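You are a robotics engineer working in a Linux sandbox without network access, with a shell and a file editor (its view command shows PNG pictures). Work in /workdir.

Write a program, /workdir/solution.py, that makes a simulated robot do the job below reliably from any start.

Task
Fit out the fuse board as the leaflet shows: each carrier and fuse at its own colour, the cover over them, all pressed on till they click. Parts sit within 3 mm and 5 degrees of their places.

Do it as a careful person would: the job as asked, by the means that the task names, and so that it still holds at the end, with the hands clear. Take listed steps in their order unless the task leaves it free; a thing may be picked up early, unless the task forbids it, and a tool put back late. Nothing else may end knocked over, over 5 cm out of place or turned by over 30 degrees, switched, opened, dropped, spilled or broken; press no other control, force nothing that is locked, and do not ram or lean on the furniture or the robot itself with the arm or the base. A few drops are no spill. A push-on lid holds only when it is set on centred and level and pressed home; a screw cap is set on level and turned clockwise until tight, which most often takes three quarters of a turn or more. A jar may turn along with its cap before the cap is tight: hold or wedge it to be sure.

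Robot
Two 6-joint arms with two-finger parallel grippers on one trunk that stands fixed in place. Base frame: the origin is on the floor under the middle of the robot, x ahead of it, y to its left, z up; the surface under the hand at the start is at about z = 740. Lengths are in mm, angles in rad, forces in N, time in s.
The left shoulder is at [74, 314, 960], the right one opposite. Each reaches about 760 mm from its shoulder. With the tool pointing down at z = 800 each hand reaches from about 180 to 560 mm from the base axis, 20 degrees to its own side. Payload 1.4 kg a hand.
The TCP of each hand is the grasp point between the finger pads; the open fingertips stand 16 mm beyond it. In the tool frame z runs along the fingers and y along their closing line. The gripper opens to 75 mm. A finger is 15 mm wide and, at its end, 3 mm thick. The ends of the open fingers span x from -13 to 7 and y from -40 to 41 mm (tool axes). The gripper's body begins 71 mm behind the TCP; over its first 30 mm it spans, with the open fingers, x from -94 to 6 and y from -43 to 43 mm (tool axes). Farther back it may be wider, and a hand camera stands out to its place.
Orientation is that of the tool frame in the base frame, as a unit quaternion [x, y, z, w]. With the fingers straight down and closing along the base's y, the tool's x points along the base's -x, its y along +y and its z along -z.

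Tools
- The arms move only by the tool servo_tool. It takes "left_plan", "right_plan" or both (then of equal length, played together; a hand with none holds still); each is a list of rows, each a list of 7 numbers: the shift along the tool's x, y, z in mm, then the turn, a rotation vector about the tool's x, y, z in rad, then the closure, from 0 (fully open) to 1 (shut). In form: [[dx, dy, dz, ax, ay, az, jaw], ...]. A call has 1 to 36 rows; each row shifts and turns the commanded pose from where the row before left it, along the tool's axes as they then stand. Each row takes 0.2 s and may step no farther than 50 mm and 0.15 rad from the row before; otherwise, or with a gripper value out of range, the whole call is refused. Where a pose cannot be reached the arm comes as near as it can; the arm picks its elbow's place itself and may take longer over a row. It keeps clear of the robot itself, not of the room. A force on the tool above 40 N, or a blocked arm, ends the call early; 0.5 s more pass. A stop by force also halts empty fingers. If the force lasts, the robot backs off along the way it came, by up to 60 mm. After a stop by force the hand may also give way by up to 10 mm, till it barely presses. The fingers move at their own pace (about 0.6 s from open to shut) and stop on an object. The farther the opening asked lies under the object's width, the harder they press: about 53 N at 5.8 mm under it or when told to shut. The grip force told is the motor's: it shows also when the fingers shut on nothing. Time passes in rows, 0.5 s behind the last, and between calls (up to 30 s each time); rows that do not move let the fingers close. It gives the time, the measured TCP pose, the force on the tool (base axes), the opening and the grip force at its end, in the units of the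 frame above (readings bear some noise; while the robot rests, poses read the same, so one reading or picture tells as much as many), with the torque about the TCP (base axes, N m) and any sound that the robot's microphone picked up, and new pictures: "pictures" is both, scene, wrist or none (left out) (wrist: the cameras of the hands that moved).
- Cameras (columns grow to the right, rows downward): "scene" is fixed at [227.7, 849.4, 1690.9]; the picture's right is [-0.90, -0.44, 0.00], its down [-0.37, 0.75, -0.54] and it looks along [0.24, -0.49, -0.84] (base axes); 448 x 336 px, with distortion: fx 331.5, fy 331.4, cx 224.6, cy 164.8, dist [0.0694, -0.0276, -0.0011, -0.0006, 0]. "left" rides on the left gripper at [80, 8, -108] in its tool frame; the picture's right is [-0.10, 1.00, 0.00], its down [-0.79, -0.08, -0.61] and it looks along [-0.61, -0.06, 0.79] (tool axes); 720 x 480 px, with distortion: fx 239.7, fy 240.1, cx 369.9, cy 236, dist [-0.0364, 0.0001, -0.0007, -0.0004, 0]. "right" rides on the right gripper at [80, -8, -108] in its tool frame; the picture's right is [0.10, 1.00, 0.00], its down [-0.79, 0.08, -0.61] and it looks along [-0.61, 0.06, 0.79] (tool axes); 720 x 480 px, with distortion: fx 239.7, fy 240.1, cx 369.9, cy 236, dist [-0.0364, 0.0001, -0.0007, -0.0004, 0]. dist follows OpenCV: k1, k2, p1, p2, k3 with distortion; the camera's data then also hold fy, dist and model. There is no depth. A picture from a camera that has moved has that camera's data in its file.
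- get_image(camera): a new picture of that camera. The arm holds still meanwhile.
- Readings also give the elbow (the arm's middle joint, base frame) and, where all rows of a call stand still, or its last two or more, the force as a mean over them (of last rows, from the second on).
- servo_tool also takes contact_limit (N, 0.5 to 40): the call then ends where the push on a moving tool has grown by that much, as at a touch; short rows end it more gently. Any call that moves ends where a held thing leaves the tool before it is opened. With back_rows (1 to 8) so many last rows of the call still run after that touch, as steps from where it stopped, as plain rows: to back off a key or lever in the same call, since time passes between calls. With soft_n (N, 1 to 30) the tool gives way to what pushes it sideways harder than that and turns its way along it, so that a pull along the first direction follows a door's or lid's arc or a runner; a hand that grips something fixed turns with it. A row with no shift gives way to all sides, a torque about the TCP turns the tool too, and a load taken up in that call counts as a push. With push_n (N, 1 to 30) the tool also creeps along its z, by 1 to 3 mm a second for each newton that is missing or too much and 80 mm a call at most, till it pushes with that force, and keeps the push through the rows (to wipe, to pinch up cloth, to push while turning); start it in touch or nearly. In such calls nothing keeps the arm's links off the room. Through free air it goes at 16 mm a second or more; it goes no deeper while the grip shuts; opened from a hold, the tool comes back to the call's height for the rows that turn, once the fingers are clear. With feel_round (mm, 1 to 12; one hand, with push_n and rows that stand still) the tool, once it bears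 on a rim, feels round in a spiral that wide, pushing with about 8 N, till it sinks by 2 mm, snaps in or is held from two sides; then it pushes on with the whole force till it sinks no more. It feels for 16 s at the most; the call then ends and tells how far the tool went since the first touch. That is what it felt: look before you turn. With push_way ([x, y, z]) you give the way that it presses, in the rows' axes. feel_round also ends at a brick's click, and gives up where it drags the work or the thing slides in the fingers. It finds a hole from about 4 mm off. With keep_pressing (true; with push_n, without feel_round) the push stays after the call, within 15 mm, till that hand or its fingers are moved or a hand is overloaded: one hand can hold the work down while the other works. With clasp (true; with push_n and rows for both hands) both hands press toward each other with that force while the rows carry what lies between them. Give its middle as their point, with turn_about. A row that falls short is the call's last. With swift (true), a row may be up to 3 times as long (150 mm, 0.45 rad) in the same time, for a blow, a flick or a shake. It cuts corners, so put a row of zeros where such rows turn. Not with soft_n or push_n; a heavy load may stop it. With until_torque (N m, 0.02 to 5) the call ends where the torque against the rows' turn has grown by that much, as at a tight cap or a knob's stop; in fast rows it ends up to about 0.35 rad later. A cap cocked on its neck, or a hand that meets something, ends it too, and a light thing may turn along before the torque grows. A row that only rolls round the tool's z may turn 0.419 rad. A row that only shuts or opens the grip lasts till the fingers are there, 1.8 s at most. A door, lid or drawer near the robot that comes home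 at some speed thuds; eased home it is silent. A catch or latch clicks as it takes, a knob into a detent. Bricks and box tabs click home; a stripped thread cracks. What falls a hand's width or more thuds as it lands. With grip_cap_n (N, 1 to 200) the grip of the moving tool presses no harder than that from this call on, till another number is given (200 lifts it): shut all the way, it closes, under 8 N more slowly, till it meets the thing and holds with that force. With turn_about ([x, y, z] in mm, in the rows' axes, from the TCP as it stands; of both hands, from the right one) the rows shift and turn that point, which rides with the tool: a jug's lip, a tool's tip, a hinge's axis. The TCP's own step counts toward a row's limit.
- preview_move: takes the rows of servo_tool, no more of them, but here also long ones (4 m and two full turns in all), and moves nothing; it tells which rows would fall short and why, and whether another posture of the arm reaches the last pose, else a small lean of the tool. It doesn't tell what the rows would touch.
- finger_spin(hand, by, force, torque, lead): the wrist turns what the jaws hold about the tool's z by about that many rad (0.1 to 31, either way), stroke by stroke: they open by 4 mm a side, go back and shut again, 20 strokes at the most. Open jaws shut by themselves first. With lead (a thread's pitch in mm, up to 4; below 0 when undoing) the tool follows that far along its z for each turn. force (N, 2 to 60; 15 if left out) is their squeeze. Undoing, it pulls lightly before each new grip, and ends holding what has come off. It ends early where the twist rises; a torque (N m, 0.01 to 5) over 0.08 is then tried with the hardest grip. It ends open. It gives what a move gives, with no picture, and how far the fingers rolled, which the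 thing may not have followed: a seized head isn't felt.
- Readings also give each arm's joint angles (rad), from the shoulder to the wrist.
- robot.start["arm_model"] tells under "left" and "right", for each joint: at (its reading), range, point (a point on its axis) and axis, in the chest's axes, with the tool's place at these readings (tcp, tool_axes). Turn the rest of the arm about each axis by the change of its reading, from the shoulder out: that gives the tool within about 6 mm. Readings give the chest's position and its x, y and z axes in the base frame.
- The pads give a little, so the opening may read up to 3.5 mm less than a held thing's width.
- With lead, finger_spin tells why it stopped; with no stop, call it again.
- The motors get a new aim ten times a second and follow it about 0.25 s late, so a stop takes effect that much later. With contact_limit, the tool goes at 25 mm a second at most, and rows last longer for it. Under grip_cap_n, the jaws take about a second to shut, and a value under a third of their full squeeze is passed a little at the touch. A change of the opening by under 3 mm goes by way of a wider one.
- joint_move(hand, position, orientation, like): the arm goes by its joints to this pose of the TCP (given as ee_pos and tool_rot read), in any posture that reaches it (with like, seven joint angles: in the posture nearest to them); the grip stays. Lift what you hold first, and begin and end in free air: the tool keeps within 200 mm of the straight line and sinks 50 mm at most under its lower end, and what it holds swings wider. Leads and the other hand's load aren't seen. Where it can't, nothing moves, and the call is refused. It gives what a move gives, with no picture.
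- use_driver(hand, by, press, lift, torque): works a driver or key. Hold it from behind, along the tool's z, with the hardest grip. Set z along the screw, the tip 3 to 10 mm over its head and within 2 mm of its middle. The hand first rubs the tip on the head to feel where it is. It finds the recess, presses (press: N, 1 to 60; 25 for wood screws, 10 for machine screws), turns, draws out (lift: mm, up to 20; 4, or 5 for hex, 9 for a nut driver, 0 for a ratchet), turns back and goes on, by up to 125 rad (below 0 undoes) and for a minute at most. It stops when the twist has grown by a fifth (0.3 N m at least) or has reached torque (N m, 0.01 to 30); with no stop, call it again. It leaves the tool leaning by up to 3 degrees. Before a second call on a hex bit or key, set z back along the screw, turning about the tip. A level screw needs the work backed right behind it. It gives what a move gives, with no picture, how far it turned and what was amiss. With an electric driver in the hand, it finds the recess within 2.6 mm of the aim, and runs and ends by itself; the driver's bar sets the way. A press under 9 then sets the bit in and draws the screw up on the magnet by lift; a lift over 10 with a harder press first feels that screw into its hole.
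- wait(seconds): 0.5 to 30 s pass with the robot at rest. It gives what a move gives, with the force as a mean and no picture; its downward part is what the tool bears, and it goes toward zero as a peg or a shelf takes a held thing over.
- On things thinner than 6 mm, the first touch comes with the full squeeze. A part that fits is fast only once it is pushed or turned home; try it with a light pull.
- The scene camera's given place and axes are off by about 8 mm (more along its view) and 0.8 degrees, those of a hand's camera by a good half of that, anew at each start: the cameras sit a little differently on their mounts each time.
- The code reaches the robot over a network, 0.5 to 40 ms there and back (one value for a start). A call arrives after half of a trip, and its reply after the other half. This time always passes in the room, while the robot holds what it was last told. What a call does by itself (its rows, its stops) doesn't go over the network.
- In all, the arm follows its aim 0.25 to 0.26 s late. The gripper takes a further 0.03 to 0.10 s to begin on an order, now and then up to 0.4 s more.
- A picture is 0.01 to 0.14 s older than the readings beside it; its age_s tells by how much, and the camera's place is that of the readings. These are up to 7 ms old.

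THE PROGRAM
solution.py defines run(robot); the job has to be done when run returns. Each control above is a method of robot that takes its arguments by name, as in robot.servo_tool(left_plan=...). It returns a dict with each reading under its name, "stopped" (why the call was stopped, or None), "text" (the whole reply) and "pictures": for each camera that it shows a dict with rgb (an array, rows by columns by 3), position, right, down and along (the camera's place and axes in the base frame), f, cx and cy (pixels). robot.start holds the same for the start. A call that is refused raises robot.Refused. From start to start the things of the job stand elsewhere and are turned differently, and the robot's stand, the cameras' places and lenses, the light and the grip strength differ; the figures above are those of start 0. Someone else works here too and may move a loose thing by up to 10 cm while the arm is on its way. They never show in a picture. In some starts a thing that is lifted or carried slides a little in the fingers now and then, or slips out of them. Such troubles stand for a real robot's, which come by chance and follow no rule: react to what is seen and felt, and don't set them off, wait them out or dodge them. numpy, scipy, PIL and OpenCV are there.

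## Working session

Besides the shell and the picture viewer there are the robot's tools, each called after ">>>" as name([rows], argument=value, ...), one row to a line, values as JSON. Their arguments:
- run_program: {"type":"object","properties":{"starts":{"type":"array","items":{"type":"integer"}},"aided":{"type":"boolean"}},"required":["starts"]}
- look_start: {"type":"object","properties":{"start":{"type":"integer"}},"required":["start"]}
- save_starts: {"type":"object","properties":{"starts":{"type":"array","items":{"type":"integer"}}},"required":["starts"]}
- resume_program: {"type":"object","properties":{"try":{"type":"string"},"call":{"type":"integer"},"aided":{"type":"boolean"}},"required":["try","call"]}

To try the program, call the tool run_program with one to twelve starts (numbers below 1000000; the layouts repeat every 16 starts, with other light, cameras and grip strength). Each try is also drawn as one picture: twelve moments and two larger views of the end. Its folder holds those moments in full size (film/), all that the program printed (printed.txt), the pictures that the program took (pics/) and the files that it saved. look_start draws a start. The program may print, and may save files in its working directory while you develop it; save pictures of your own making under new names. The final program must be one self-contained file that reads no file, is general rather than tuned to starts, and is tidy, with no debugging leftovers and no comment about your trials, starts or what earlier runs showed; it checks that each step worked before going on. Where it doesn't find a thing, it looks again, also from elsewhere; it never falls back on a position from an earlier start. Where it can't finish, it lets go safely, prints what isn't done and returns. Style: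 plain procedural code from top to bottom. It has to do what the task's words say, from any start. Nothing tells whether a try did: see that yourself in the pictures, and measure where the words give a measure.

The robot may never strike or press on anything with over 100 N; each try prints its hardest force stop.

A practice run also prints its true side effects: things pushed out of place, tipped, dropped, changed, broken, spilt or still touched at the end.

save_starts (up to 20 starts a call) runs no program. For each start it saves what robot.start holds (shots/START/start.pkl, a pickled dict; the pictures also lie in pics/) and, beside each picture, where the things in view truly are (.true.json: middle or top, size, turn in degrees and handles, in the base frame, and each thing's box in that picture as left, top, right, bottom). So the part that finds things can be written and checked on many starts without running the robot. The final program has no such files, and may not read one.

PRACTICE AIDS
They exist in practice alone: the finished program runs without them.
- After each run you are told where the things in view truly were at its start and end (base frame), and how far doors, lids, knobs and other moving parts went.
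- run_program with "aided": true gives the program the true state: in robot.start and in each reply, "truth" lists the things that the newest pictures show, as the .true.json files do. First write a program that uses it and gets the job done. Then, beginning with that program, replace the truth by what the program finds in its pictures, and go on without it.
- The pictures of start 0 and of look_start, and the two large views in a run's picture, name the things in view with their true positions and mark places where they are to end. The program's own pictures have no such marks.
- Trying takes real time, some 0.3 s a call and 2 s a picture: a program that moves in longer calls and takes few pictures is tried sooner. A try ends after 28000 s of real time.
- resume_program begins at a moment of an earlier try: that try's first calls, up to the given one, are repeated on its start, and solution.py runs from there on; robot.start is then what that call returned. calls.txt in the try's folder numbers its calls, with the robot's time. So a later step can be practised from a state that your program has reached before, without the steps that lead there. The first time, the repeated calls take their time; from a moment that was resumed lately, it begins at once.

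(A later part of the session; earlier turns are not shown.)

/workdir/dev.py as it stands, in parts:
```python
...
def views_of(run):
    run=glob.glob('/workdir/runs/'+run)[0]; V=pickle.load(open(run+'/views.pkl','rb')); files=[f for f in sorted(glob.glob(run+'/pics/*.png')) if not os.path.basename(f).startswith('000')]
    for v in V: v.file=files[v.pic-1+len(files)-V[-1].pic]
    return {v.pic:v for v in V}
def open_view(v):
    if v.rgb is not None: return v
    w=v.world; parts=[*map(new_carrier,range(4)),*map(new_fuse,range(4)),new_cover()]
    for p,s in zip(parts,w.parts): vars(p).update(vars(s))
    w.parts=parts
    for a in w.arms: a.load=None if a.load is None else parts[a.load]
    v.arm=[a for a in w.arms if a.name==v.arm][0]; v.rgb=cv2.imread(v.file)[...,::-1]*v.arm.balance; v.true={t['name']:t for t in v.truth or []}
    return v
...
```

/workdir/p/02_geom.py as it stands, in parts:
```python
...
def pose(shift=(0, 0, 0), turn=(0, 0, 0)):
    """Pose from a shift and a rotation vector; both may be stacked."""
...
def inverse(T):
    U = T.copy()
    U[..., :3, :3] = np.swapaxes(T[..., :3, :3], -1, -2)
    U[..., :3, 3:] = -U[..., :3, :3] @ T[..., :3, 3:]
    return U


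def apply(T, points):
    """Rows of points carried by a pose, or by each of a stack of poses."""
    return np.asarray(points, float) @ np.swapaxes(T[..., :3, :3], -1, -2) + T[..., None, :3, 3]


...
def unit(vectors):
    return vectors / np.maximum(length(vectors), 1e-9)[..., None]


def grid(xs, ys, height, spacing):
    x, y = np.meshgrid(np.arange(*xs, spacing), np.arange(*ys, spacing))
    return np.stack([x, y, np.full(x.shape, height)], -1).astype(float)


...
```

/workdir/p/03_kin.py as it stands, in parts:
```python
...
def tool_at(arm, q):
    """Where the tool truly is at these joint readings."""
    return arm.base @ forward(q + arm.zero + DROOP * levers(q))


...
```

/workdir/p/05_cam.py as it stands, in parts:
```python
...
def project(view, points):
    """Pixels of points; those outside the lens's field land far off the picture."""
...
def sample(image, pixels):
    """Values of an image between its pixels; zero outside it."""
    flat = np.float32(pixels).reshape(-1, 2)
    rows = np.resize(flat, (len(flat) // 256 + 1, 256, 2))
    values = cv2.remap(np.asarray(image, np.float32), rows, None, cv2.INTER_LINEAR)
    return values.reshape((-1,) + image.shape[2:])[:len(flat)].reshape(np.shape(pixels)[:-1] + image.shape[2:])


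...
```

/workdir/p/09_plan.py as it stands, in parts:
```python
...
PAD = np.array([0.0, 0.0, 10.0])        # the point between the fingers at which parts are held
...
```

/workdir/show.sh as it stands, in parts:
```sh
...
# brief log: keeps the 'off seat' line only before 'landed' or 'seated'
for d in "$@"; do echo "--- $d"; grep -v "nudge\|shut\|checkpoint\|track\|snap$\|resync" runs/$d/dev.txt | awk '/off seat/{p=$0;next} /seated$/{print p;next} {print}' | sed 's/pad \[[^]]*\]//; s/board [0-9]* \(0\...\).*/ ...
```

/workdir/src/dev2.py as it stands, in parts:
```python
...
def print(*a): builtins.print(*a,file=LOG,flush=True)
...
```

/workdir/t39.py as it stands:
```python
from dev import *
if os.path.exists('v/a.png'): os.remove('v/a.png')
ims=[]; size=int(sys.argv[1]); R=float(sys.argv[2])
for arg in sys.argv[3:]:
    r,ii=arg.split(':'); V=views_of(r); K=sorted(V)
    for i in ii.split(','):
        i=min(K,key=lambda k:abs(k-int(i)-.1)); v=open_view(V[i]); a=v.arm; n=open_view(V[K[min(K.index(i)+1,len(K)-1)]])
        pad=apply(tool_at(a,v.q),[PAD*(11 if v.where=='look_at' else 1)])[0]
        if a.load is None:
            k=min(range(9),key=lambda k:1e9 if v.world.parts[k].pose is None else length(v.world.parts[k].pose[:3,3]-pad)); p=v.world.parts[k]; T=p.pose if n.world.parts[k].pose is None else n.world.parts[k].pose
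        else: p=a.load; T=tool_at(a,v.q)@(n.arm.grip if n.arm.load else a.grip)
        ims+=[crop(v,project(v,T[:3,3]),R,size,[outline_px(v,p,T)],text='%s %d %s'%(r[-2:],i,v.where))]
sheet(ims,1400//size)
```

```bash
cd /workdir && python3 t39.py 350 70 030_start8:44,45,46,47,51,60,62,70,110,111,113,114 && sed -n '/^179\/41/,/^253/p' runs/030_start8/dev.txt | grep -v nudge | cut -c1-170
```

```text
179/41 == green fuse [364.6   0.1  21. ] tilt 0 score [0.85] left lean 12 width 14 x 0 cost 0.6  seat roll 8
181/42    track 0.80 [-1.5 -1.2 -0.   0.   0.  -0.2]
183/43    track 0.64 [-1.7  0.  -0.   0.   0.  -0.2]
187/44    track 0.70 [ 1.   0.9  0.  -0.   0.   0.2]
189/45    track 0.64 [ 0.1 -0.1 -0.  -0.   0.   0.1]
191/45 at grasp [ 2.6  0.8  6.  -0.4  0.7  0. ] pad [361.1   0.6  20.3] F [-6.3, 6.3, 5.7] gap 31.5   
192/45 shut pad [361.8  -0.4  20.2] F [-5.5, 5.2, 5.8] gap 12.4   
193/46    grip share 0.81 change [-1.4  0.1 -1.5  0.   0.  -0. ]
195/47    SLIDE [0. 0.] 0.61 0.61
197/48    SLIDE [0.2 0. ] 0.48 0.50
197/48   off seat [-1.5 -0.4 32.2 -0.2  0.3 -0. ] true [ 4.3  0.3 29. ] yaw 0 tilt 1 board 137 0.94 [-0.3  0.7 -0.5]
199/49   off seat [ 0.4  0.3 14.2 -0.1  0.1 -0. ] true [ 6.1  1.1 10. ] yaw 0 tilt 1 board 135 0.98 [-0.3  0.1 -0.7]
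201/50   off seat [ 1.4  0.6 10.9  0.   0.1 -0. ] true [7.4 0.7 7. ] yaw 0 tilt 1 board 133 0.98 [-0.   0.1 -0.1]
203/51    SLIDE [0. 0.] 0.65 0.65
203/51   off seat [ 1.   0.4  8.4 -0.1  0.4 -0. ] true [6.5 0.2 5. ] yaw 0 tilt 1 board 131 0.98 [-1.   0.1 -1.1]
203/51 landed [ 1.1 -0.1  1.4] corrected [ 2.4 -0.6  0. ]
204/52    SLIDE [0. 0.] 0.66 0.66
204/52   off seat [ 2.5  0.5  7.  -0.1  0.4 -0. ] true [6.1 1.1 5. ] yaw 0 tilt 1 board 130 0.97 [-1.   0.2 -1. ]
206/53    SLIDE [0. 0.] 0.67 0.67
206/53   off seat [ 0.5 -0.2 11.1  0.   0.2  0. ] true [4.3 0.3 9. ] yaw 0 tilt 1 board 134 0.98 [0.1 1.2 0.3]
209/54   off seat [ 1.3  0.4 11.4  0.2  0.  -0.4] true [5.2 0.7 9. ] yaw 0 tilt 2 board 140 0.97 [ 0.1  1.5 -0.3]
211/55    SLIDE [0. 0.] 0.59 0.59
211/55   off seat [ 0.4 -0.   8.  -0.   0.4 -0.4] true [4.3 0.3 6. ] yaw 0 tilt 1 board 138 0.99 [-0.6  1.5 -1.2]
211/55 landed [ 0.4 -0.2  1. ] corrected [ 1.3 -0.6  0. ]
212/56    SLIDE [0. 0.] 0.60 0.60
212/56   off seat [ 1.4  0.   7.  -0.   0.4 -0.4] true [4.3 0.3 6. ] yaw 0 tilt 1 board 136 0.98 [-0.6  1.5 -1.1]
214/57   off seat [ 0.9 -0.3 13.2  0.1 -0.  -0. ] true [ 4.3  0.3 12. ] yaw 0 tilt 1 board 140 0.97 [-0.2  1.6  0.1]
217/58   off seat [ 2.3  1.  13.4  0.4 -0.3 -1. ] true [ 5.2  0.7 12. ] yaw -1 tilt 2 board 135 0.98 [ 0.   0.9 -0.2]
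220/60    SLIDE [0. 0.] 0.63 0.63
220/60   off seat [ 0.8  0.1  7.6  0.1  0.4 -0.7] true [4.3 0.3 6. ] yaw -1 tilt 1 board 135 0.99 [-0.7  0.6 -1. ]
220/60 landed [-0.3  0.3  0.6] corrected [0.2 0.1 0. ]
221/60 push pad [518.2 311.4  70.4] F [-6.1, -0.3, 17.3] gap 12.4   
222/60 press pad [516.9 311.7  65.1] F [-0.7, 0.0, 25.9] gap 12.4   
223/60 resync pad [520.  312.3  69.6] F [0.4, 0.2, 3.0] gap 12.4   
225/62    SLIDE [ 0.  -5.4] 0.34 0.59
225/62   off seat [ 2.  -0.   3.   0.1 -5.1  0.1] true [ 3.4 -0.2  3. ] yaw 0 tilt 5 board 132 0.98 [-0.3  0.7 -0.5]
229/63    grip share 0.62 change [ 0.8 -0.1  0.6 -0.   0.   0. ]
230/63 push pad [518.5 311.9  69.1] F [2.5, -0.4, 17.4] gap 12.7   
231/63 press pad [514.9 312.3  61.1] F [-0.1, -0.3, 32.5] gap 12.7   
232/63 resync pad [519.4 312.3  70.9] F [0.7, -0.4, 4.7] gap 12.7   
233/64   off seat [ 2.2 -0.2  2.7  1.1 -6.   0.3] true [ 3.4 -0.2  2. ] yaw 0 tilt 6 board 130 0.98 [-0.3  1.2 -0.5]
234/65   off seat [ 2.2 -0.2  2.8  1.1 -5.9  0.3] true [ 3.4 -0.2  2. ] yaw 0 tilt 6 board 130 0.98 [-0.2  1.2 -0.4]
237/67   off seat [-1.2 -0.5  8.9 -0.7  0.2 -0.3] true [-0.7 -1.   8. ] yaw 0 tilt 1 board 131 0.96 [-0.4  0.1 -0.4]
240/68   off seat [ 0.3  0.4 12.4 -0.4 -0.3 -0.6] true [ 1.1 -0.2 12. ] yaw -1 tilt 0 board 133 0.96 [-0.2  0.5 -0.4]
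242/69   off seat [-1.5 -0.1  6.2 -0.7  0.4 -0.6] true [-1.1 -0.1  6. ] yaw 0 tilt 1 board 131 0.96 [-0.7  1.3 -1.2]
242/69 landed [-0.3  0.  -0.8] corrected [-0.9  0.3  0. ]
243/69    >> servo_tool  snap
243/69 push pad [515.4 313.3  67.2] F [-1.8, 0.6, 15.7] gap 12.7  snap 
244/70    SLIDE [-0.5  0. ] 0.75 0.78
244/70   off seat [-2.1 -0.2  1.3 -0.8  0.8 -0.6] true [-1.1 -0.1  0. ] yaw 0 tilt 1 board 123 0.97 [-1.8 -0.2 -2.2]
244/70 seated
247/70 #### checkpoint yellow fuse real 424 cpu 11
253/73 == yellow fuse [ 259.  -113.1    7. ] tilt 0 score [0.79] left lean 12 width 14 x 0 cost 0.6  seat roll 8
```

View /workdir/v/a.png

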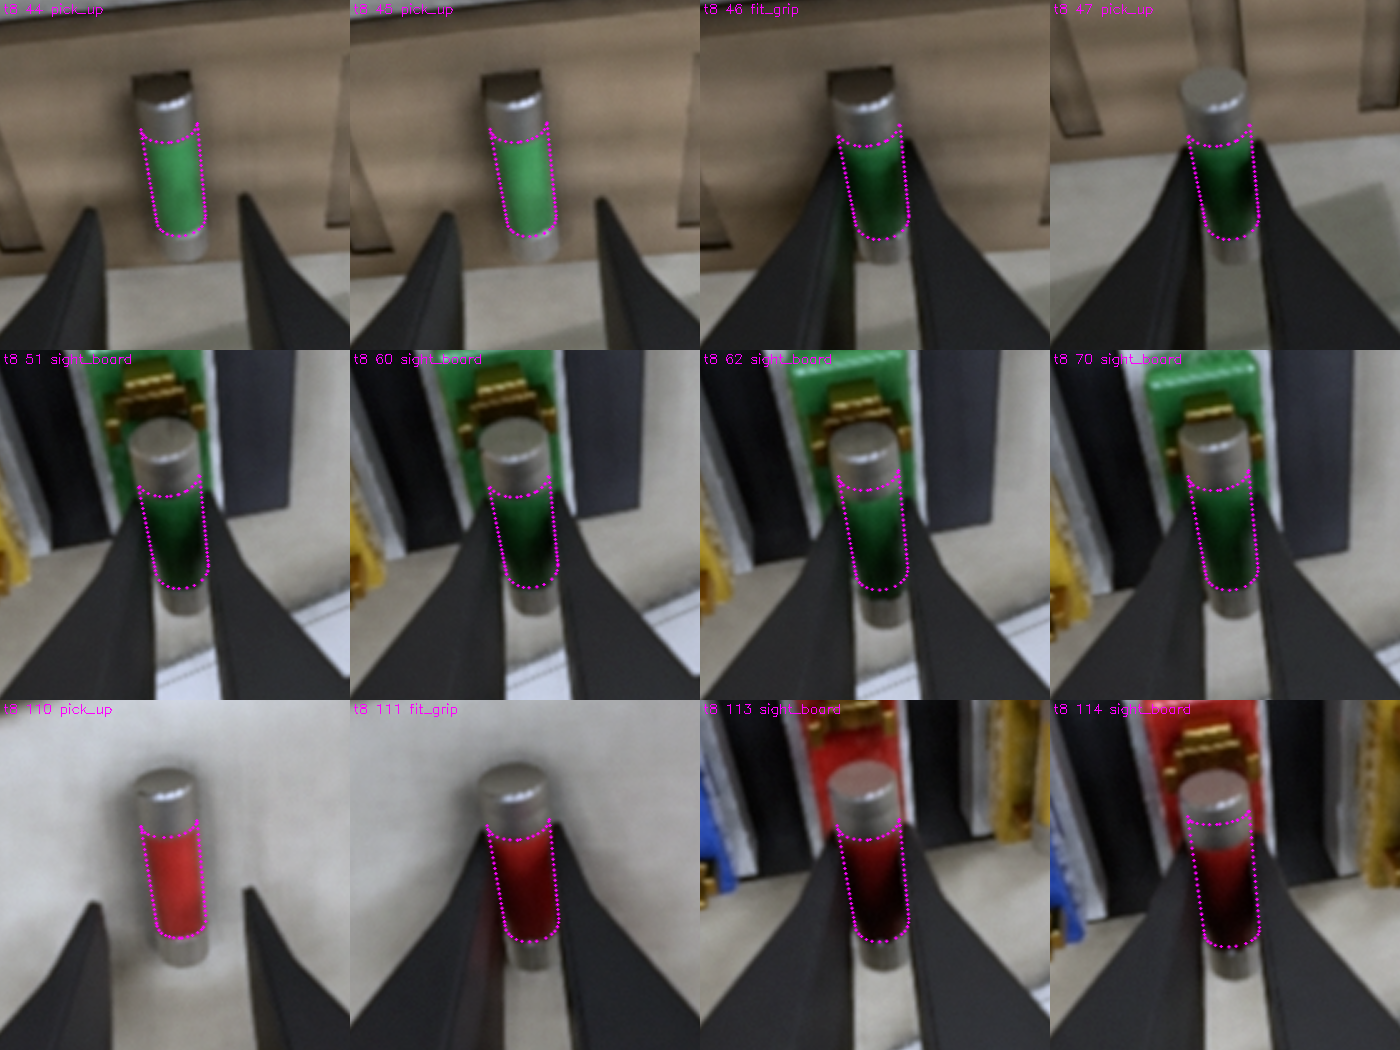

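```bash
cd /workdir && sed -n '/^253\/73/,/^466/p' runs/030_start8/dev.txt | grep -v "nudge\|track\|SLIDE .0. 0.\]" | sed 's/board [0-9]* //' | tr -s ' ' | cut -c1-150
```

```text
253/73 == yellow fuse [ 259. -113.1 7. ] tilt 0 score [0.79] left lean 12 width 14 x 0 cost 0.6 seat roll 8
262/76 at grasp [ 4.4 -0.3 0.3 -0.5 1.1 0.5] pad [ 260.1 -105.8 11.5] F [-3.9, 8.9, 2.2] gap 31.5 
263/76 shut pad [ 260.5 -105.5 11.4] F [-3.3, 8.5, 1.4] gap 12.6 
264/77 grip share 0.63 change [-0.7 -0. -0.7 0. -0. -0. ]
269/80 off seat [ 2.7 -3.7 40. -0.4 -0.3 -0.6] true [ 5. -4.3 38. ] yaw -1 tilt 10 0.99 [ 0.3 1. -0.6]
271/81 SLIDE [0.2 0. ] 0.55 0.56
271/81 off seat [ 4.1 -2.7 22.1 0. -0.8 -0.4] true [ 6.4 -2.6 20. ] yaw -1 tilt 10 0.94 [ 0.1 2.5 -0.8]
279/83 off seat [ 2.2 2.8 16.7 1.3 1.1 -0.4] true [ 4.2 1.9 15. ] yaw -1 tilt 11 0.95 [-0. 0.2 -0.4]
287/85 off seat [ 1.8 0.6 16.3 0.5 2. -1.4] true [ 3.7 0.6 15. ] yaw -2 tilt 11 0.96 [ 0.2 -0.5 -0.4]
295/87 off seat [ 1.9 -0. 16.6 0.2 2.7 -1.5] true [ 4.2 -0.3 15. ] yaw -2 tilt 11 0.96 [-0. -0.3 -0.3]
302/88 off seat [ 1.9 0.3 14.5 -0. 3.9 -1.9] true [ 4.2 -0.3 13. ] yaw -2 tilt 11 0.96 [ 0.1 -0.5 -0.3]
311/90 off seat [ 1.8 -0.1 9.4 -0.3 5.4 -0.9] true [ 3.3 -0.7 8. ] yaw -1 tilt 11 0.96 [-0.4 -0. -1.4]
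311/90 landed [ 1.5 -0.9 2.4] corrected [ 3.3 -1.7 0. ]
312/91 off seat [ 3.7 -0.1 6.9 -0.3 5.4 -0.9] true [ 3.3 -0.7 8. ] yaw -1 tilt 11 0.95 [-0.4 -0. -1.2]
314/92 off seat [ 5.5 -3.7 21.8 -0.1 -1. -0.7] true [ 5.9 -3.9 22. ] yaw -1 tilt 9 0.94 [ 0.8 2.2 -0.5]
321/93 off seat [ 0.4 2.7 13.8 1.6 1.2 -1.4] true [ 0.6 2.4 14. ] yaw -2 tilt 11 0.97 [ 0.2 -0. -0.3]
327/95 off seat [ 2.4 0.7 15.2 1. 0.9 -0.9] true [ 2.8 0.2 16. ] yaw -1 tilt 10 0.97 [ 0.1 -0.1 -0.4]
329/96 off seat [-0.8 -0.1 6.4 0.7 2.2 -1. ] true [-1.2 -0.7 7. ] yaw -1 tilt 10 0.95 [-0.4 -0.4 -0.9]
329/96 landed [-0.8 0.3 -0.6] corrected [-1.3 0.5 -0. ]
330/97 off seat [-1.3 -0.1 7. 0.7 2.2 -1. ] true [-1.2 -0.7 7. ] yaw -1 tilt 10 0.94 [-0.4 -0.4 -1. ]
332/98 off seat [ 5.5 -2.6 21.1 0.1 -0.7 -0.5] true [ 5.5 -3. 21. ] yaw -1 tilt 9 0.95 [ 0.2 1.9 -0.4]
336/99 off seat [ 2.4 2.1 13.6 1.5 0.7 -0.3] true [ 3.3 1.5 14. ] yaw 0 tilt 11 0.97 [ 0.4 -0.1 -0.2]
340/101 off seat [ 3.3 0.6 15.8 0.9 0.7 -1.2] true [ 3.7 0.6 16. ] yaw -1 tilt 10 0.96 [ 0.1 -0.1 -0.7]
343/103 off seat [ 2.9 0.3 13.8 0.8 1.1 -1.4] true [ 3.3 -0.7 14. ] yaw -1 tilt 10 0.97 [ 0.1 -0.1 -0.3]
345/104 off seat [ 0.5 -0.2 6.9 0.6 2.2 -1.5] true [ 1. -0.7 7. ] yaw -2 tilt 10 0.96 [-0.5 -0.2 -1. ]
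345/104 landed [-0.7 0.2 -0.1] corrected [-0.8 0.2 0. ]
346/104 push pad [491.1 263.3 69.7] F [-3.2, 0.4, 13.5] gap 12.5 
347/104 >> servo_tool snap
347/104 press pad [490.3 263.8 65.4] F [-1.1, -0.7, 26.2] gap 12.6 snap 
348/104 resync pad [492.7 264.9 69.3] F [0.5, -0.8, 2.7] gap 12.6 
350/106 SLIDE [ 0. -3.6] 0.65 0.76
350/106 off seat [ 0.2 0. -0.3 0.8 -0.9 -0.5] true [-0.3 -0.3 0. ] yaw 0 tilt 8 0.95 [-0.1 0.5 -0.7]
350/106 seated
353/106 #### checkpoint red fuse real 616 cpu 15
357/108 == red fuse [269.7 147.9 7. ] tilt 0 score [0.85] left lean 6 width 14 x 0 cost 0.6 seat roll 8
365/110 at grasp [ 4.4 0.8 6.6 -0.6 1.5 0.1] pad [266.5 150.9 5.6] F [-4.0, 3.2, 10.5] gap 32.0 
366/110 shut pad [266.3 148.8 5.5] F [-2.5, 2.1, 8.9] gap 12.6 
367/111 grip share 1.00 change [-0.6 0.1 -0.5 0. 0. -0. ]
371/113 off seat [ 0.9 -1.2 30. 0.1 0.2 -0.1] true [ 2.3 -1.7 28. ] yaw 0 tilt 8 0.95 [ 0.7 1.8 -0.3]
373/114 SLIDE [ 2.2 -12.5] 0.25 0.48
373/114 off seat [ -0.7 -0.9 10.9 0.2 -12.6 -0. ] true [ 3.2 -1.3 10. ] yaw 0 tilt 8 0.95 [ 0.8 2.7 -0.7]
380/115 SLIDE [-0.2 0. ] 0.77 0.81
380/115 off seat [ 1.5 1.1 11.3 0.8 -13. 0.3] true [ 4.5 0.5 10. ] yaw 0 tilt 8 0.94 [ 0.5 1.8 -0.3]
387/116 off seat [ 1.6 -0.1 11.2 0.8 -13.1 2. ] true [ 5. -0.4 10. ] yaw 2 tilt 8 0.94 [ 0.6 2.1 -0.1]
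394/117 off seat [ 1.6 0.5 11.4 0.8 -13.1 1.1] true [ 5. -0.4 10. ] yaw 1 tilt 8 0.93 [ 0.6 1.8 -0.1]
401/118 off seat [ 1.6 -0.1 11.5 0.8 -13.1 1.9] true [ 5. -0.4 10. ] yaw 2 tilt 8 0.94 [ 0.7 2.2 -0.1]
409/119 off seat [ -0.1 0.5 6.9 0.5 -12.4 0.4] true [ 2.8 -0.4 6. ] yaw 0 tilt 7 0.94 [ 0. 2.2 -1.4]
409/119 landed [ 0.2 0.5 -0.1] corrected [0.1 0.5 0. ]
410/119 push pad [471.8 216.2 66.6] F [-7.6, 2.9, 17.9] gap 12.6 
411/119 press pad [471. 215.7 62.7] F [-0.5, -0.2, 25.2] gap 12.6 
412/119 resync pad [472.7 216.2 66. ] F [0.8, -0.7, 4.2] gap 12.6 
413/120 SLIDE [6. 0.] 0.16 0.52
413/120 off seat [ -4.9 0.8 -0.2 0.8 -12.2 0.6] true [ 2.8 -0.4 3. ] yaw 0 tilt 7 0.94 [ 0.3 1.1 -0.5]
419/121 grip share 0.03 change [-0.4 0. -0.2 0. 0. 0. ]
420/121 push pad [473. 215. 66.6] F [-5.0, 1.1, 17.3] gap 12.8 
421/121 press pad [469.4 216.1 59.3] F [-2.0, -0.3, 31.2] gap 12.8 
422/121 resync pad [473.4 216.2 67.7] F [-3.0, 1.0, 4.9] gap 13.0 
423/122 off seat [ -5.4 0.9 -1.2 0.9 -12.1 0.4] true [ 2.8 -0.4 2. ] yaw 0 tilt 7 0.94 [ 0.1 1.5 -0.9]
424/123 off seat [ -5.4 0.9 -1.1 0.9 -12.1 0.4] true [ 2.8 -0.4 2. ] yaw 0 tilt 7 0.94 [ 0. 1.5 -0.9]
426/124 SLIDE [-6.5 -3.6] 0.36 0.58
426/124 off seat [ 6.4 1.6 12.2 0.3 -3.4 0. ] true [ 8.6 1.3 11. ] yaw 1 tilt 8 0.98 [-1. 0.9 0.1]
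432/125 off seat [ 1.9 -1. 12.5 0.2 -2.3 1.4] true [ 4.5 -1.8 12. ] yaw 2 tilt 8 0.98 [-0.8 2.4 0.1]
434/126 off seat [ 1.9 0.3 12.8 -0.1 -2.3 -0.4] true [ 3.7 0. 12. ] yaw 0 tilt 8 0.98 [-0.9 2.3 -0. ]
436/127 SLIDE [-0.2 -1.8] 0.71 0.73
436/127 off seat [ 1. 0. 9. -0.3 -3.5 -0.4] true [ 2.8 -0.4 8. ] yaw 0 tilt 9 0.96 [-1.5 2.1 -0.9]
436/127 landed [ 0.9 -0.4 2. ] corrected [ 1.8 -0.7 0. ]
437/128 off seat [ 1.9 0. 7.1 -0.2 -3.5 -0.5] true [ 2.8 -0.4 8. ] yaw 0 tilt 9 1.00 [-1.5 2.1 -1. ]
437/128 !! red fuse a pose is out of reach [None, None]
466/138 == red fuse [333.5 260.6 7. ] tilt 0 score [0.81] left lean 12 width 14 x 0 cost 0.6 seat roll 0
```

```bash
cd /workdir && sed -n '/^269\/80/,/^330/p' runs/030_start8/dev.txt | grep -v "track\|SLIDE" | sed 's/board [0-9]* .*//' | tr -s ' ' | cut -c1-150; python3 -c "
from dev import *
V=views_of('030_start8')
for i in (51,85,116): print(V[i].q)"
```

```text
269/80 off seat [ 2.7 -3.7 40. -0.4 -0.3 -0.6] true [ 5. -4.3 38. ] yaw -1 tilt 10 
271/81 off seat [ 4.1 -2.7 22.1 0. -0.8 -0.4] true [ 6.4 -2.6 20. ] yaw -1 tilt 10 
272/81 nudge [ 0. 24.9 -0. -7.3 -20.2 0. ] [ -3.9 23.6 -3.2 2.6 -14.1 0. ] [ 0. 30.6 0. -17.2 -14.5 0. ]
273/81 nudge [ 0. 3.7 0. -7. -15.8 0. ] [ -2. 0.7 -2.2 1.3 -13. -0.1] [ 0. 31.4 0. -18.4 -16. 0. ]
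274/81 nudge [ 0. 4.6 -0. -6.1 -8. 0. ] [-0.3 -0.1 -0.3 -0.2 -2.9 -0. ] [ 0. 33. 0. -19.9 -17.4 0. ]
275/81 nudge [ 0. 5. 0. -5.7 -5.9 0. ] [ 0.4 -0. -10.1 6. -2.5 0.1] [ 0. 34.5 0. -21.4 -18.9 0. ]
276/81 nudge [ 0. 10.3 0. 0. 0. 9.6] [ 0.5 7.7 -4.8 7.8 -0.1 9. ] [ 0. 36. 0. 0. 0. 14.4]
277/81 nudge [ 0. 5.3 0. -3.9 0. -4.4] [ -0.5 0.6 -11.7 5.5 0.2 -7. ] [ 0. 37. 0. -21.8 0. -14.3]
279/83 off seat [ 2.2 2.8 16.7 1.3 1.1 -0.4] true [ 4.2 1.9 15. ] yaw -1 tilt 11 
280/83 nudge [ 0. 9.8 -0. -0. 9.8 -4.1] [-0.4 8.1 -1.4 4.9 18.2 -3.1] [ 0. 37.1 0. 0. 13.7 -13. ]
281/83 nudge [ 0. 0. 0. -3.5 -8.6 0. ] [-0. -0.3 -3.6 1.6 -4. 0. ] [ 0. 0. 0. -21.7 -20.4 0. ]
282/83 nudge [ 0. 4.7 0. 0. 0. 18.7] [-0.7 2.4 -4.3 9.5 0.3 16.9] [ 0. 37.1 0. 0. 0. 14.7]
283/83 nudge [ 0. 4.9 0. -5.6 -3.3 0. ] [ 0.4 0.1 -3.7 2.2 -2.1 0. ] [ 0. 37.1 0. -21.7 -21.9 0. ]
284/83 nudge [ 0. 6.7 0. -4.1 0. 0. ] [ 0.1 4. -3.6 3. -0.1 -2. ] [ 0. 37.2 0. -21.7 0. 0. ]
285/83 nudge [ 0. 4.7 0. -3.5 0. 0. ] [-0.8 0. -7.2 4.8 0.3 -0.1] [ 0. 37.2 0. -21.7 0. 0. ]
287/85 off seat [ 1.8 0.6 16.3 0.5 2. -1.4] true [ 3.7 0.6 15. ] yaw -2 tilt 11 
288/85 nudge [ 0. 9.4 0. -4.3 0. -3.5] [ 0.2 4.7 -9.5 3.7 -0.1 -1. ] [ 0. 37.2 0. -21.7 0. -13.5]
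289/85 nudge [ 0. 9.9 0. 0. 0. -5.9] [-0. 4. -1.3 5.8 0. -5.9] [ 0. 37.3 0. 0. 0. -14.7]
290/85 nudge [ 0. 6.6 0. -3.3 0. 0. ] [-0.2 0.9 -1.5 2. 0.1 -0. ] [ 0. 37.4 0. -21.6 0. 0. ]
291/85 nudge [ 0. 6.6 0. -3.5 0. 3.7] [-0.2 -0.1 -0.4 1.6 0.1 7. ] [ 0. 37.4 0. -21.6 0. 15.6]
292/85 nudge [ 0. 7. 0. -4.4 0. 0. ] [-0.3 0.9 -0.6 -0. -0.7 0.2] [ 0. 37.4 0. -21.6 0. 0. ]
293/85 nudge [ 0. 6.5 0. -3.8 0. 0. ] [-0.3 0.4 -4.5 5.2 0.2 -0.1] [ 0. 37.4 0. -21.6 0. 0. ]
295/87 off seat [ 1.9 -0. 16.6 0.2 2.7 -1.5] true [ 4.2 -0.3 15. ] yaw -2 tilt 11 
296/87 nudge [ 0. 10.2 -0. -5.2 -3.2 0. ] [ 0.4 5.1 -0.9 1. -3.1 0.1] [ 0. 37.4 0. -21.5 -22. 0. ]
297/87 nudge [ 0. 5.6 0. -5.6 0. -5.8] [ 0.7 0.9 -2.8 1.7 1.8 -6.9] [ 0. 37.4 0. -21.5 0. -14.7]
298/87 nudge [ 0. 6.1 0. -4.6 0. 0. ] [ -0.9 0.5 -11.6 3.2 -1.6 -0.2] [ 0. 37.5 0. -21.5 0. 0. ]
299/87 nudge [ 0. 12.2 -0. 3.6 0. 2.9] [-0.6 12.4 -7.9 19. 0.1 2. ] [ 0. 37.5 0. 14.4 0. 14.1]
300/87 nudge [ 0. 4.3 0. -7. 0. 6.8] [ 1. 2.4 -8.7 1.1 1.7 7.1] [ 0. 37.5 0. -21.3 0. 14.6]
301/87 nudge [ 0. 6.5 0. 0. 0. -3.1] [-0.6 4.1 -3.4 5. 0.3 -0.1] [ 0. 37.7 0. 0. 0. -14.1]
302/88 off seat [ 1.9 0.3 14.5 -0. 3.9 -1.9] true [ 4.2 -0.3 13. ] yaw -2 tilt 11 
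303/88 nudge [ 0. 4.8 0. -2. 0. 2.7] [-0.3 0.1 -1.4 0.6 0.1 1.9] [ 0. 37.7 0. -21.3 0. 14.4]
304/88 nudge [0. 5.5 0. 0. 0. 5.1] [-0.3 4.6 -3.6 6.6 0.1 7. ] [ 0. 37.7 0. 0. 0. 14.8]
305/88 nudge [ 0. 0. 0. -3.8 0. 0. ] [ 0.3 -0.2 -6.1 -1. -0.1 0.1] [ 0. 0. 0. -21.3 0. 0. ]
306/88 nudge [ 0. 6.7 -0. 1. -8. -34.1] [ -0.3 5.2 -4.6 18.9 -6. -33.1] [ 0. 37.8 0. 12.7 -22. -15.6]
307/88 nudge [ 0. 4.1 0. -12.5 0. 7.1] [ 0.1 0.5 -4. -6.3 -0. 10.1] [ 0. 37.8 0. -21.1 0. 13.8]
308/88 nudge [ 0. 5.8 0. -2.6 0. -3.3] [-0.6 5.6 -8.3 2.3 -0.5 -4.9] [ 0. 37.9 0. -21.2 0. -16.1]
311/90 off seat [ 1.8 -0.1 9.4 -0.3 5.4 -0.9] true [ 3.3 -0.7 8. ] yaw -1 tilt 11 
311/90 landed [ 1.5 -0.9 2.4] corrected [ 3.3 -1.7 0. ]
312/91 off seat [ 3.7 -0.1 6.9 -0.3 5.4 -0.9] true [ 3.3 -0.7 8. ] yaw -1 tilt 11 
314/92 off seat [ 5.5 -3.7 21.8 -0.1 -1. -0.7] true [ 5.9 -3.9 22. ] yaw -1 tilt 9 
315/92 nudge [ 0. 24.2 0. -3.3 -27.6 0. ] [ -2.5 26.4 -1.2 3.1 -25.9 -0.1] [ 0. 36.5 0. -22.1 -22. 0. ]
316/92 nudge [ 0. 0. 0. -5.5 -8.4 0. ] [-1.4 0.3 -1.8 1. -7.2 0. ] [ 0. 0. 0. -21.8 -22. 0. ]
317/92 nudge [ 0. 0. 0. -4.7 -4.8 0. ] [-1.6 -0.2 -3.1 -0. -5.8 -0. ] [ 0. 0. 0. -21.9 -22. 0. ]
318/92 nudge [ 0. -0. 0. 0. 0. 11.2] [-0.3 -0.8 -1.3 5.2 2.1 9. ] [ 0. 0. 0. 0. 0. 12.3]
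319/92 nudge [ 0. 3.7 0. -4.9 -3.8 0. ] [-0. 0.7 -0.9 0.6 -2. -0.1] [ 0. 35.7 0. -21.9 -21.5 0. ]
320/92 nudge [ 0. 3.4 0. -4.3 0. 5.3] [ 0.4 0.6 -1.7 1. -0.1 7. ] [ 0. 36.8 0. -21.8 0. 13.4]
321/93 off seat [ 0.4 2.7 13.8 1.6 1.2 -1.4] true [ 0.6 2.4 14. ] yaw -2 tilt 11 
322/93 nudge [ 0. 3. 0. -4.3 7.8 -23.9] [ 0.1 -0.2 -0.4 1.7 12.9 -23. ] [ 0. 36.8 0. -21.9 12.2 -15.3]
323/93 nudge [ 0. 3.2 0. -4.9 0. 14.7] [-1. 1. -2.2 1.8 0.4 13.9] [ 0. 36.8 0. -21.8 0. 12.5]
324/93 nudge [ 0. 3.7 0. -4.4 -3.8 0. ] [ 0.1 -0.3 -0.3 0.9 -4.1 -0. ] [ 0. 36.8 0. -21.8 -22. 0. ]
325/93 nudge [ 0. 4.1 0. -5.1 0. -3. ] [-0.4 0.7 -5. 0.7 0.2 -2. ] [ 0. 36.8 0. -21.8 0. -15.8]
327/95 off seat [ 2.4 0.7 15.2 1. 0.9 -0.9] true [ 2.8 0.2 16. ] yaw -1 tilt 10 
329/96 off seat [-0.8 -0.1 6.4 0.7 2.2 -1. ] true [-1.2 -0.7 7. ] yaw -1 tilt 10 
329/96 landed [-0.8 0.3 -0.6] corrected [-1.3 0.5 -0. ]
330/97 off seat [-1.3 -0.1 7. 0.7 2.2 -1. ] true [-1.2 -0.7 7. ] yaw -1 tilt 10 
[-0.04  0.81  1.31  0.81 -0.05  0.43]
[-0.16  0.75  1.38  0.84 -0.09  0.34]
[-0.28  0.79  1.36  0.91 -0.14  0.15]
```

```bash
cd /workdir && cat > t44.py <<'E'
from dev import *
V=views_of('030_start8')
def tex(view,mode):
    shade=np.log(view.rgb+30)
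    if mode: shade=shade-(mode)*shade.mean(2,keepdims=True)
    return cv2.GaussianBlur(shade,(0,0),0.8)-cv2.GaussianBlur(shade,(0,0),3)
for k,others in ((46,(47,48,51,60,62)),(77,(78,80,81,83,90,104,106)),(111,(112,113,114,119,120,122)),(141,(142,143))):
  kept=open_view(V[k]); arm=open_view(V[k+1]).arm; tool=tool_at(arm,kept.q)
  for o in others:
    view=open_view(V[o]); s=''
    for w,mode in ((3.5,0),(2,0),(2,.6),(2,1)):
        skin=apply(tool@arm.grip,grid((-19,19),(-w,w+.1),6.3,.5).reshape(-1,3))
        slides = grid((-10, 10.1), (-2, 2.1), 0, 0.25).reshape(-1, 3)
        across = unit(np.cross(arm.mount[:3, 3] - PAD, Y))
        moves = pose(PAD + slides[:, :1] * across, slides[:, 1:2] * Y / 8) @ pose(-PAD)
        shown = sample(tex(view,mode), project(kept, apply(tool @ moves @ inverse(tool), skin))); ref=sample(tex(kept,mode), project(kept, skin))
        shown=(shown-shown.mean(1,keepdims=True)).reshape(len(moves), -1); ref=(ref-ref.mean(0)).ravel()
        matches = unit(shown) @ unit(ref)
        best = matches.argmax(); s+=' | %5.2f %5.1f %.2f %.2f'%(*slides[best][:2]*[1,57.3/8],matches[len(moves)//2],matches[best])
    print(k,o,s)
E
python3 t44.py; python3 t39.py 350 70 030_start8:140,141,142,143
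```

```text
46 47  |  0.00   0.0 0.95 0.95 |  0.00   0.0 0.98 0.98 |  0.00   0.0 0.97 0.97 |  0.00   0.0 0.96 0.96
46 48  |  0.00   0.0 0.89 0.89 |  0.25   0.0 0.91 0.93 |  0.00   0.0 0.91 0.91 |  0.00   0.0 0.92 0.92
46 51  |  0.00   0.0 0.87 0.87 |  0.25   0.0 0.90 0.91 |  0.00   0.0 0.90 0.90 |  0.00   0.0 0.91 0.91
46 60  |  0.00   0.0 0.87 0.87 |  0.25   0.0 0.90 0.91 |  0.00   0.0 0.91 0.91 |  0.00   0.0 0.92 0.92
46 62  | -0.50  -3.6 0.67 0.86 | -0.50  -3.6 0.70 0.90 | -0.25  -3.6 0.69 0.89 | -0.25  -3.6 0.70 0.88
77 78  |  0.00   0.0 0.94 0.94 |  0.00   0.0 0.95 0.95 |  0.00   0.0 0.96 0.96 |  0.00   0.0 0.97 0.97
77 80  |  0.00   0.0 0.85 0.85 |  0.00   0.0 0.85 0.85 |  0.00   0.0 0.89 0.89 |  0.00   0.0 0.94 0.94
77 81  |  0.00  -1.8 0.83 0.83 | -0.25  -1.8 0.80 0.82 |  0.00   0.0 0.86 0.86 | -0.25   0.0 0.93 0.93
77 83  | -0.25  -1.8 0.83 0.84 | -0.25  -1.8 0.82 0.84 |  0.00  -1.8 0.87 0.88 |  0.00   0.0 0.93 0.93
77 90  | -0.25  -1.8 0.84 0.84 | -0.25  -1.8 0.80 0.84 | -0.25  -1.8 0.87 0.88 | -0.25   0.0 0.92 0.93
77 104  | -0.25  -1.8 0.84 0.84 | -0.25  -1.8 0.81 0.83 | -0.25   0.0 0.87 0.88 | -0.25   0.0 0.93 0.93
77 106  |  0.00  -3.6 0.74 0.83 | -0.25  -5.4 0.68 0.80 |  0.00  -3.6 0.74 0.86 |  0.00  -3.6 0.80 0.92
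111 112  |  0.00   0.0 0.97 0.97 |  0.00   0.0 0.98 0.98 |  0.00   0.0 0.98 0.98 |  0.00   0.0 0.98 0.98
111 113  |  0.00   0.0 0.88 0.88 | -0.25   0.0 0.88 0.89 |  0.00   0.0 0.85 0.85 |  0.00   0.0 0.83 0.83
111 114  |  0.00   0.0 0.88 0.88 | -0.25   0.0 0.90 0.90 |  0.00   0.0 0.88 0.88 |  0.00   0.0 0.87 0.87
111 119  |  0.00   0.0 0.89 0.89 | -0.25   0.0 0.90 0.91 |  0.00   0.0 0.89 0.89 |  0.00   0.0 0.89 0.89
111 120  | -0.25  -5.4 0.61 0.88 | -0.25  -5.4 0.50 0.88 | -0.25  -5.4 0.56 0.84 | -0.25  -5.4 0.61 0.81
111 122  |  2.25  -7.2 0.24 0.84 |  2.25  -7.2 0.22 0.83 |  2.25  -7.2 0.04 0.80 |  2.25  -7.2 -0.15 0.79
141 142  |  0.00   0.0 0.98 0.98 |  0.00   0.0 0.97 0.97 |  0.00   0.0 0.96 0.96 |  0.00   0.0 0.95 0.95
141 143  | -0.25   0.0 0.69 0.71 | -0.25   0.0 0.74 0.77 | -0.25  -1.8 0.80 0.80 |  0.00   0.0 0.86 0.86
```

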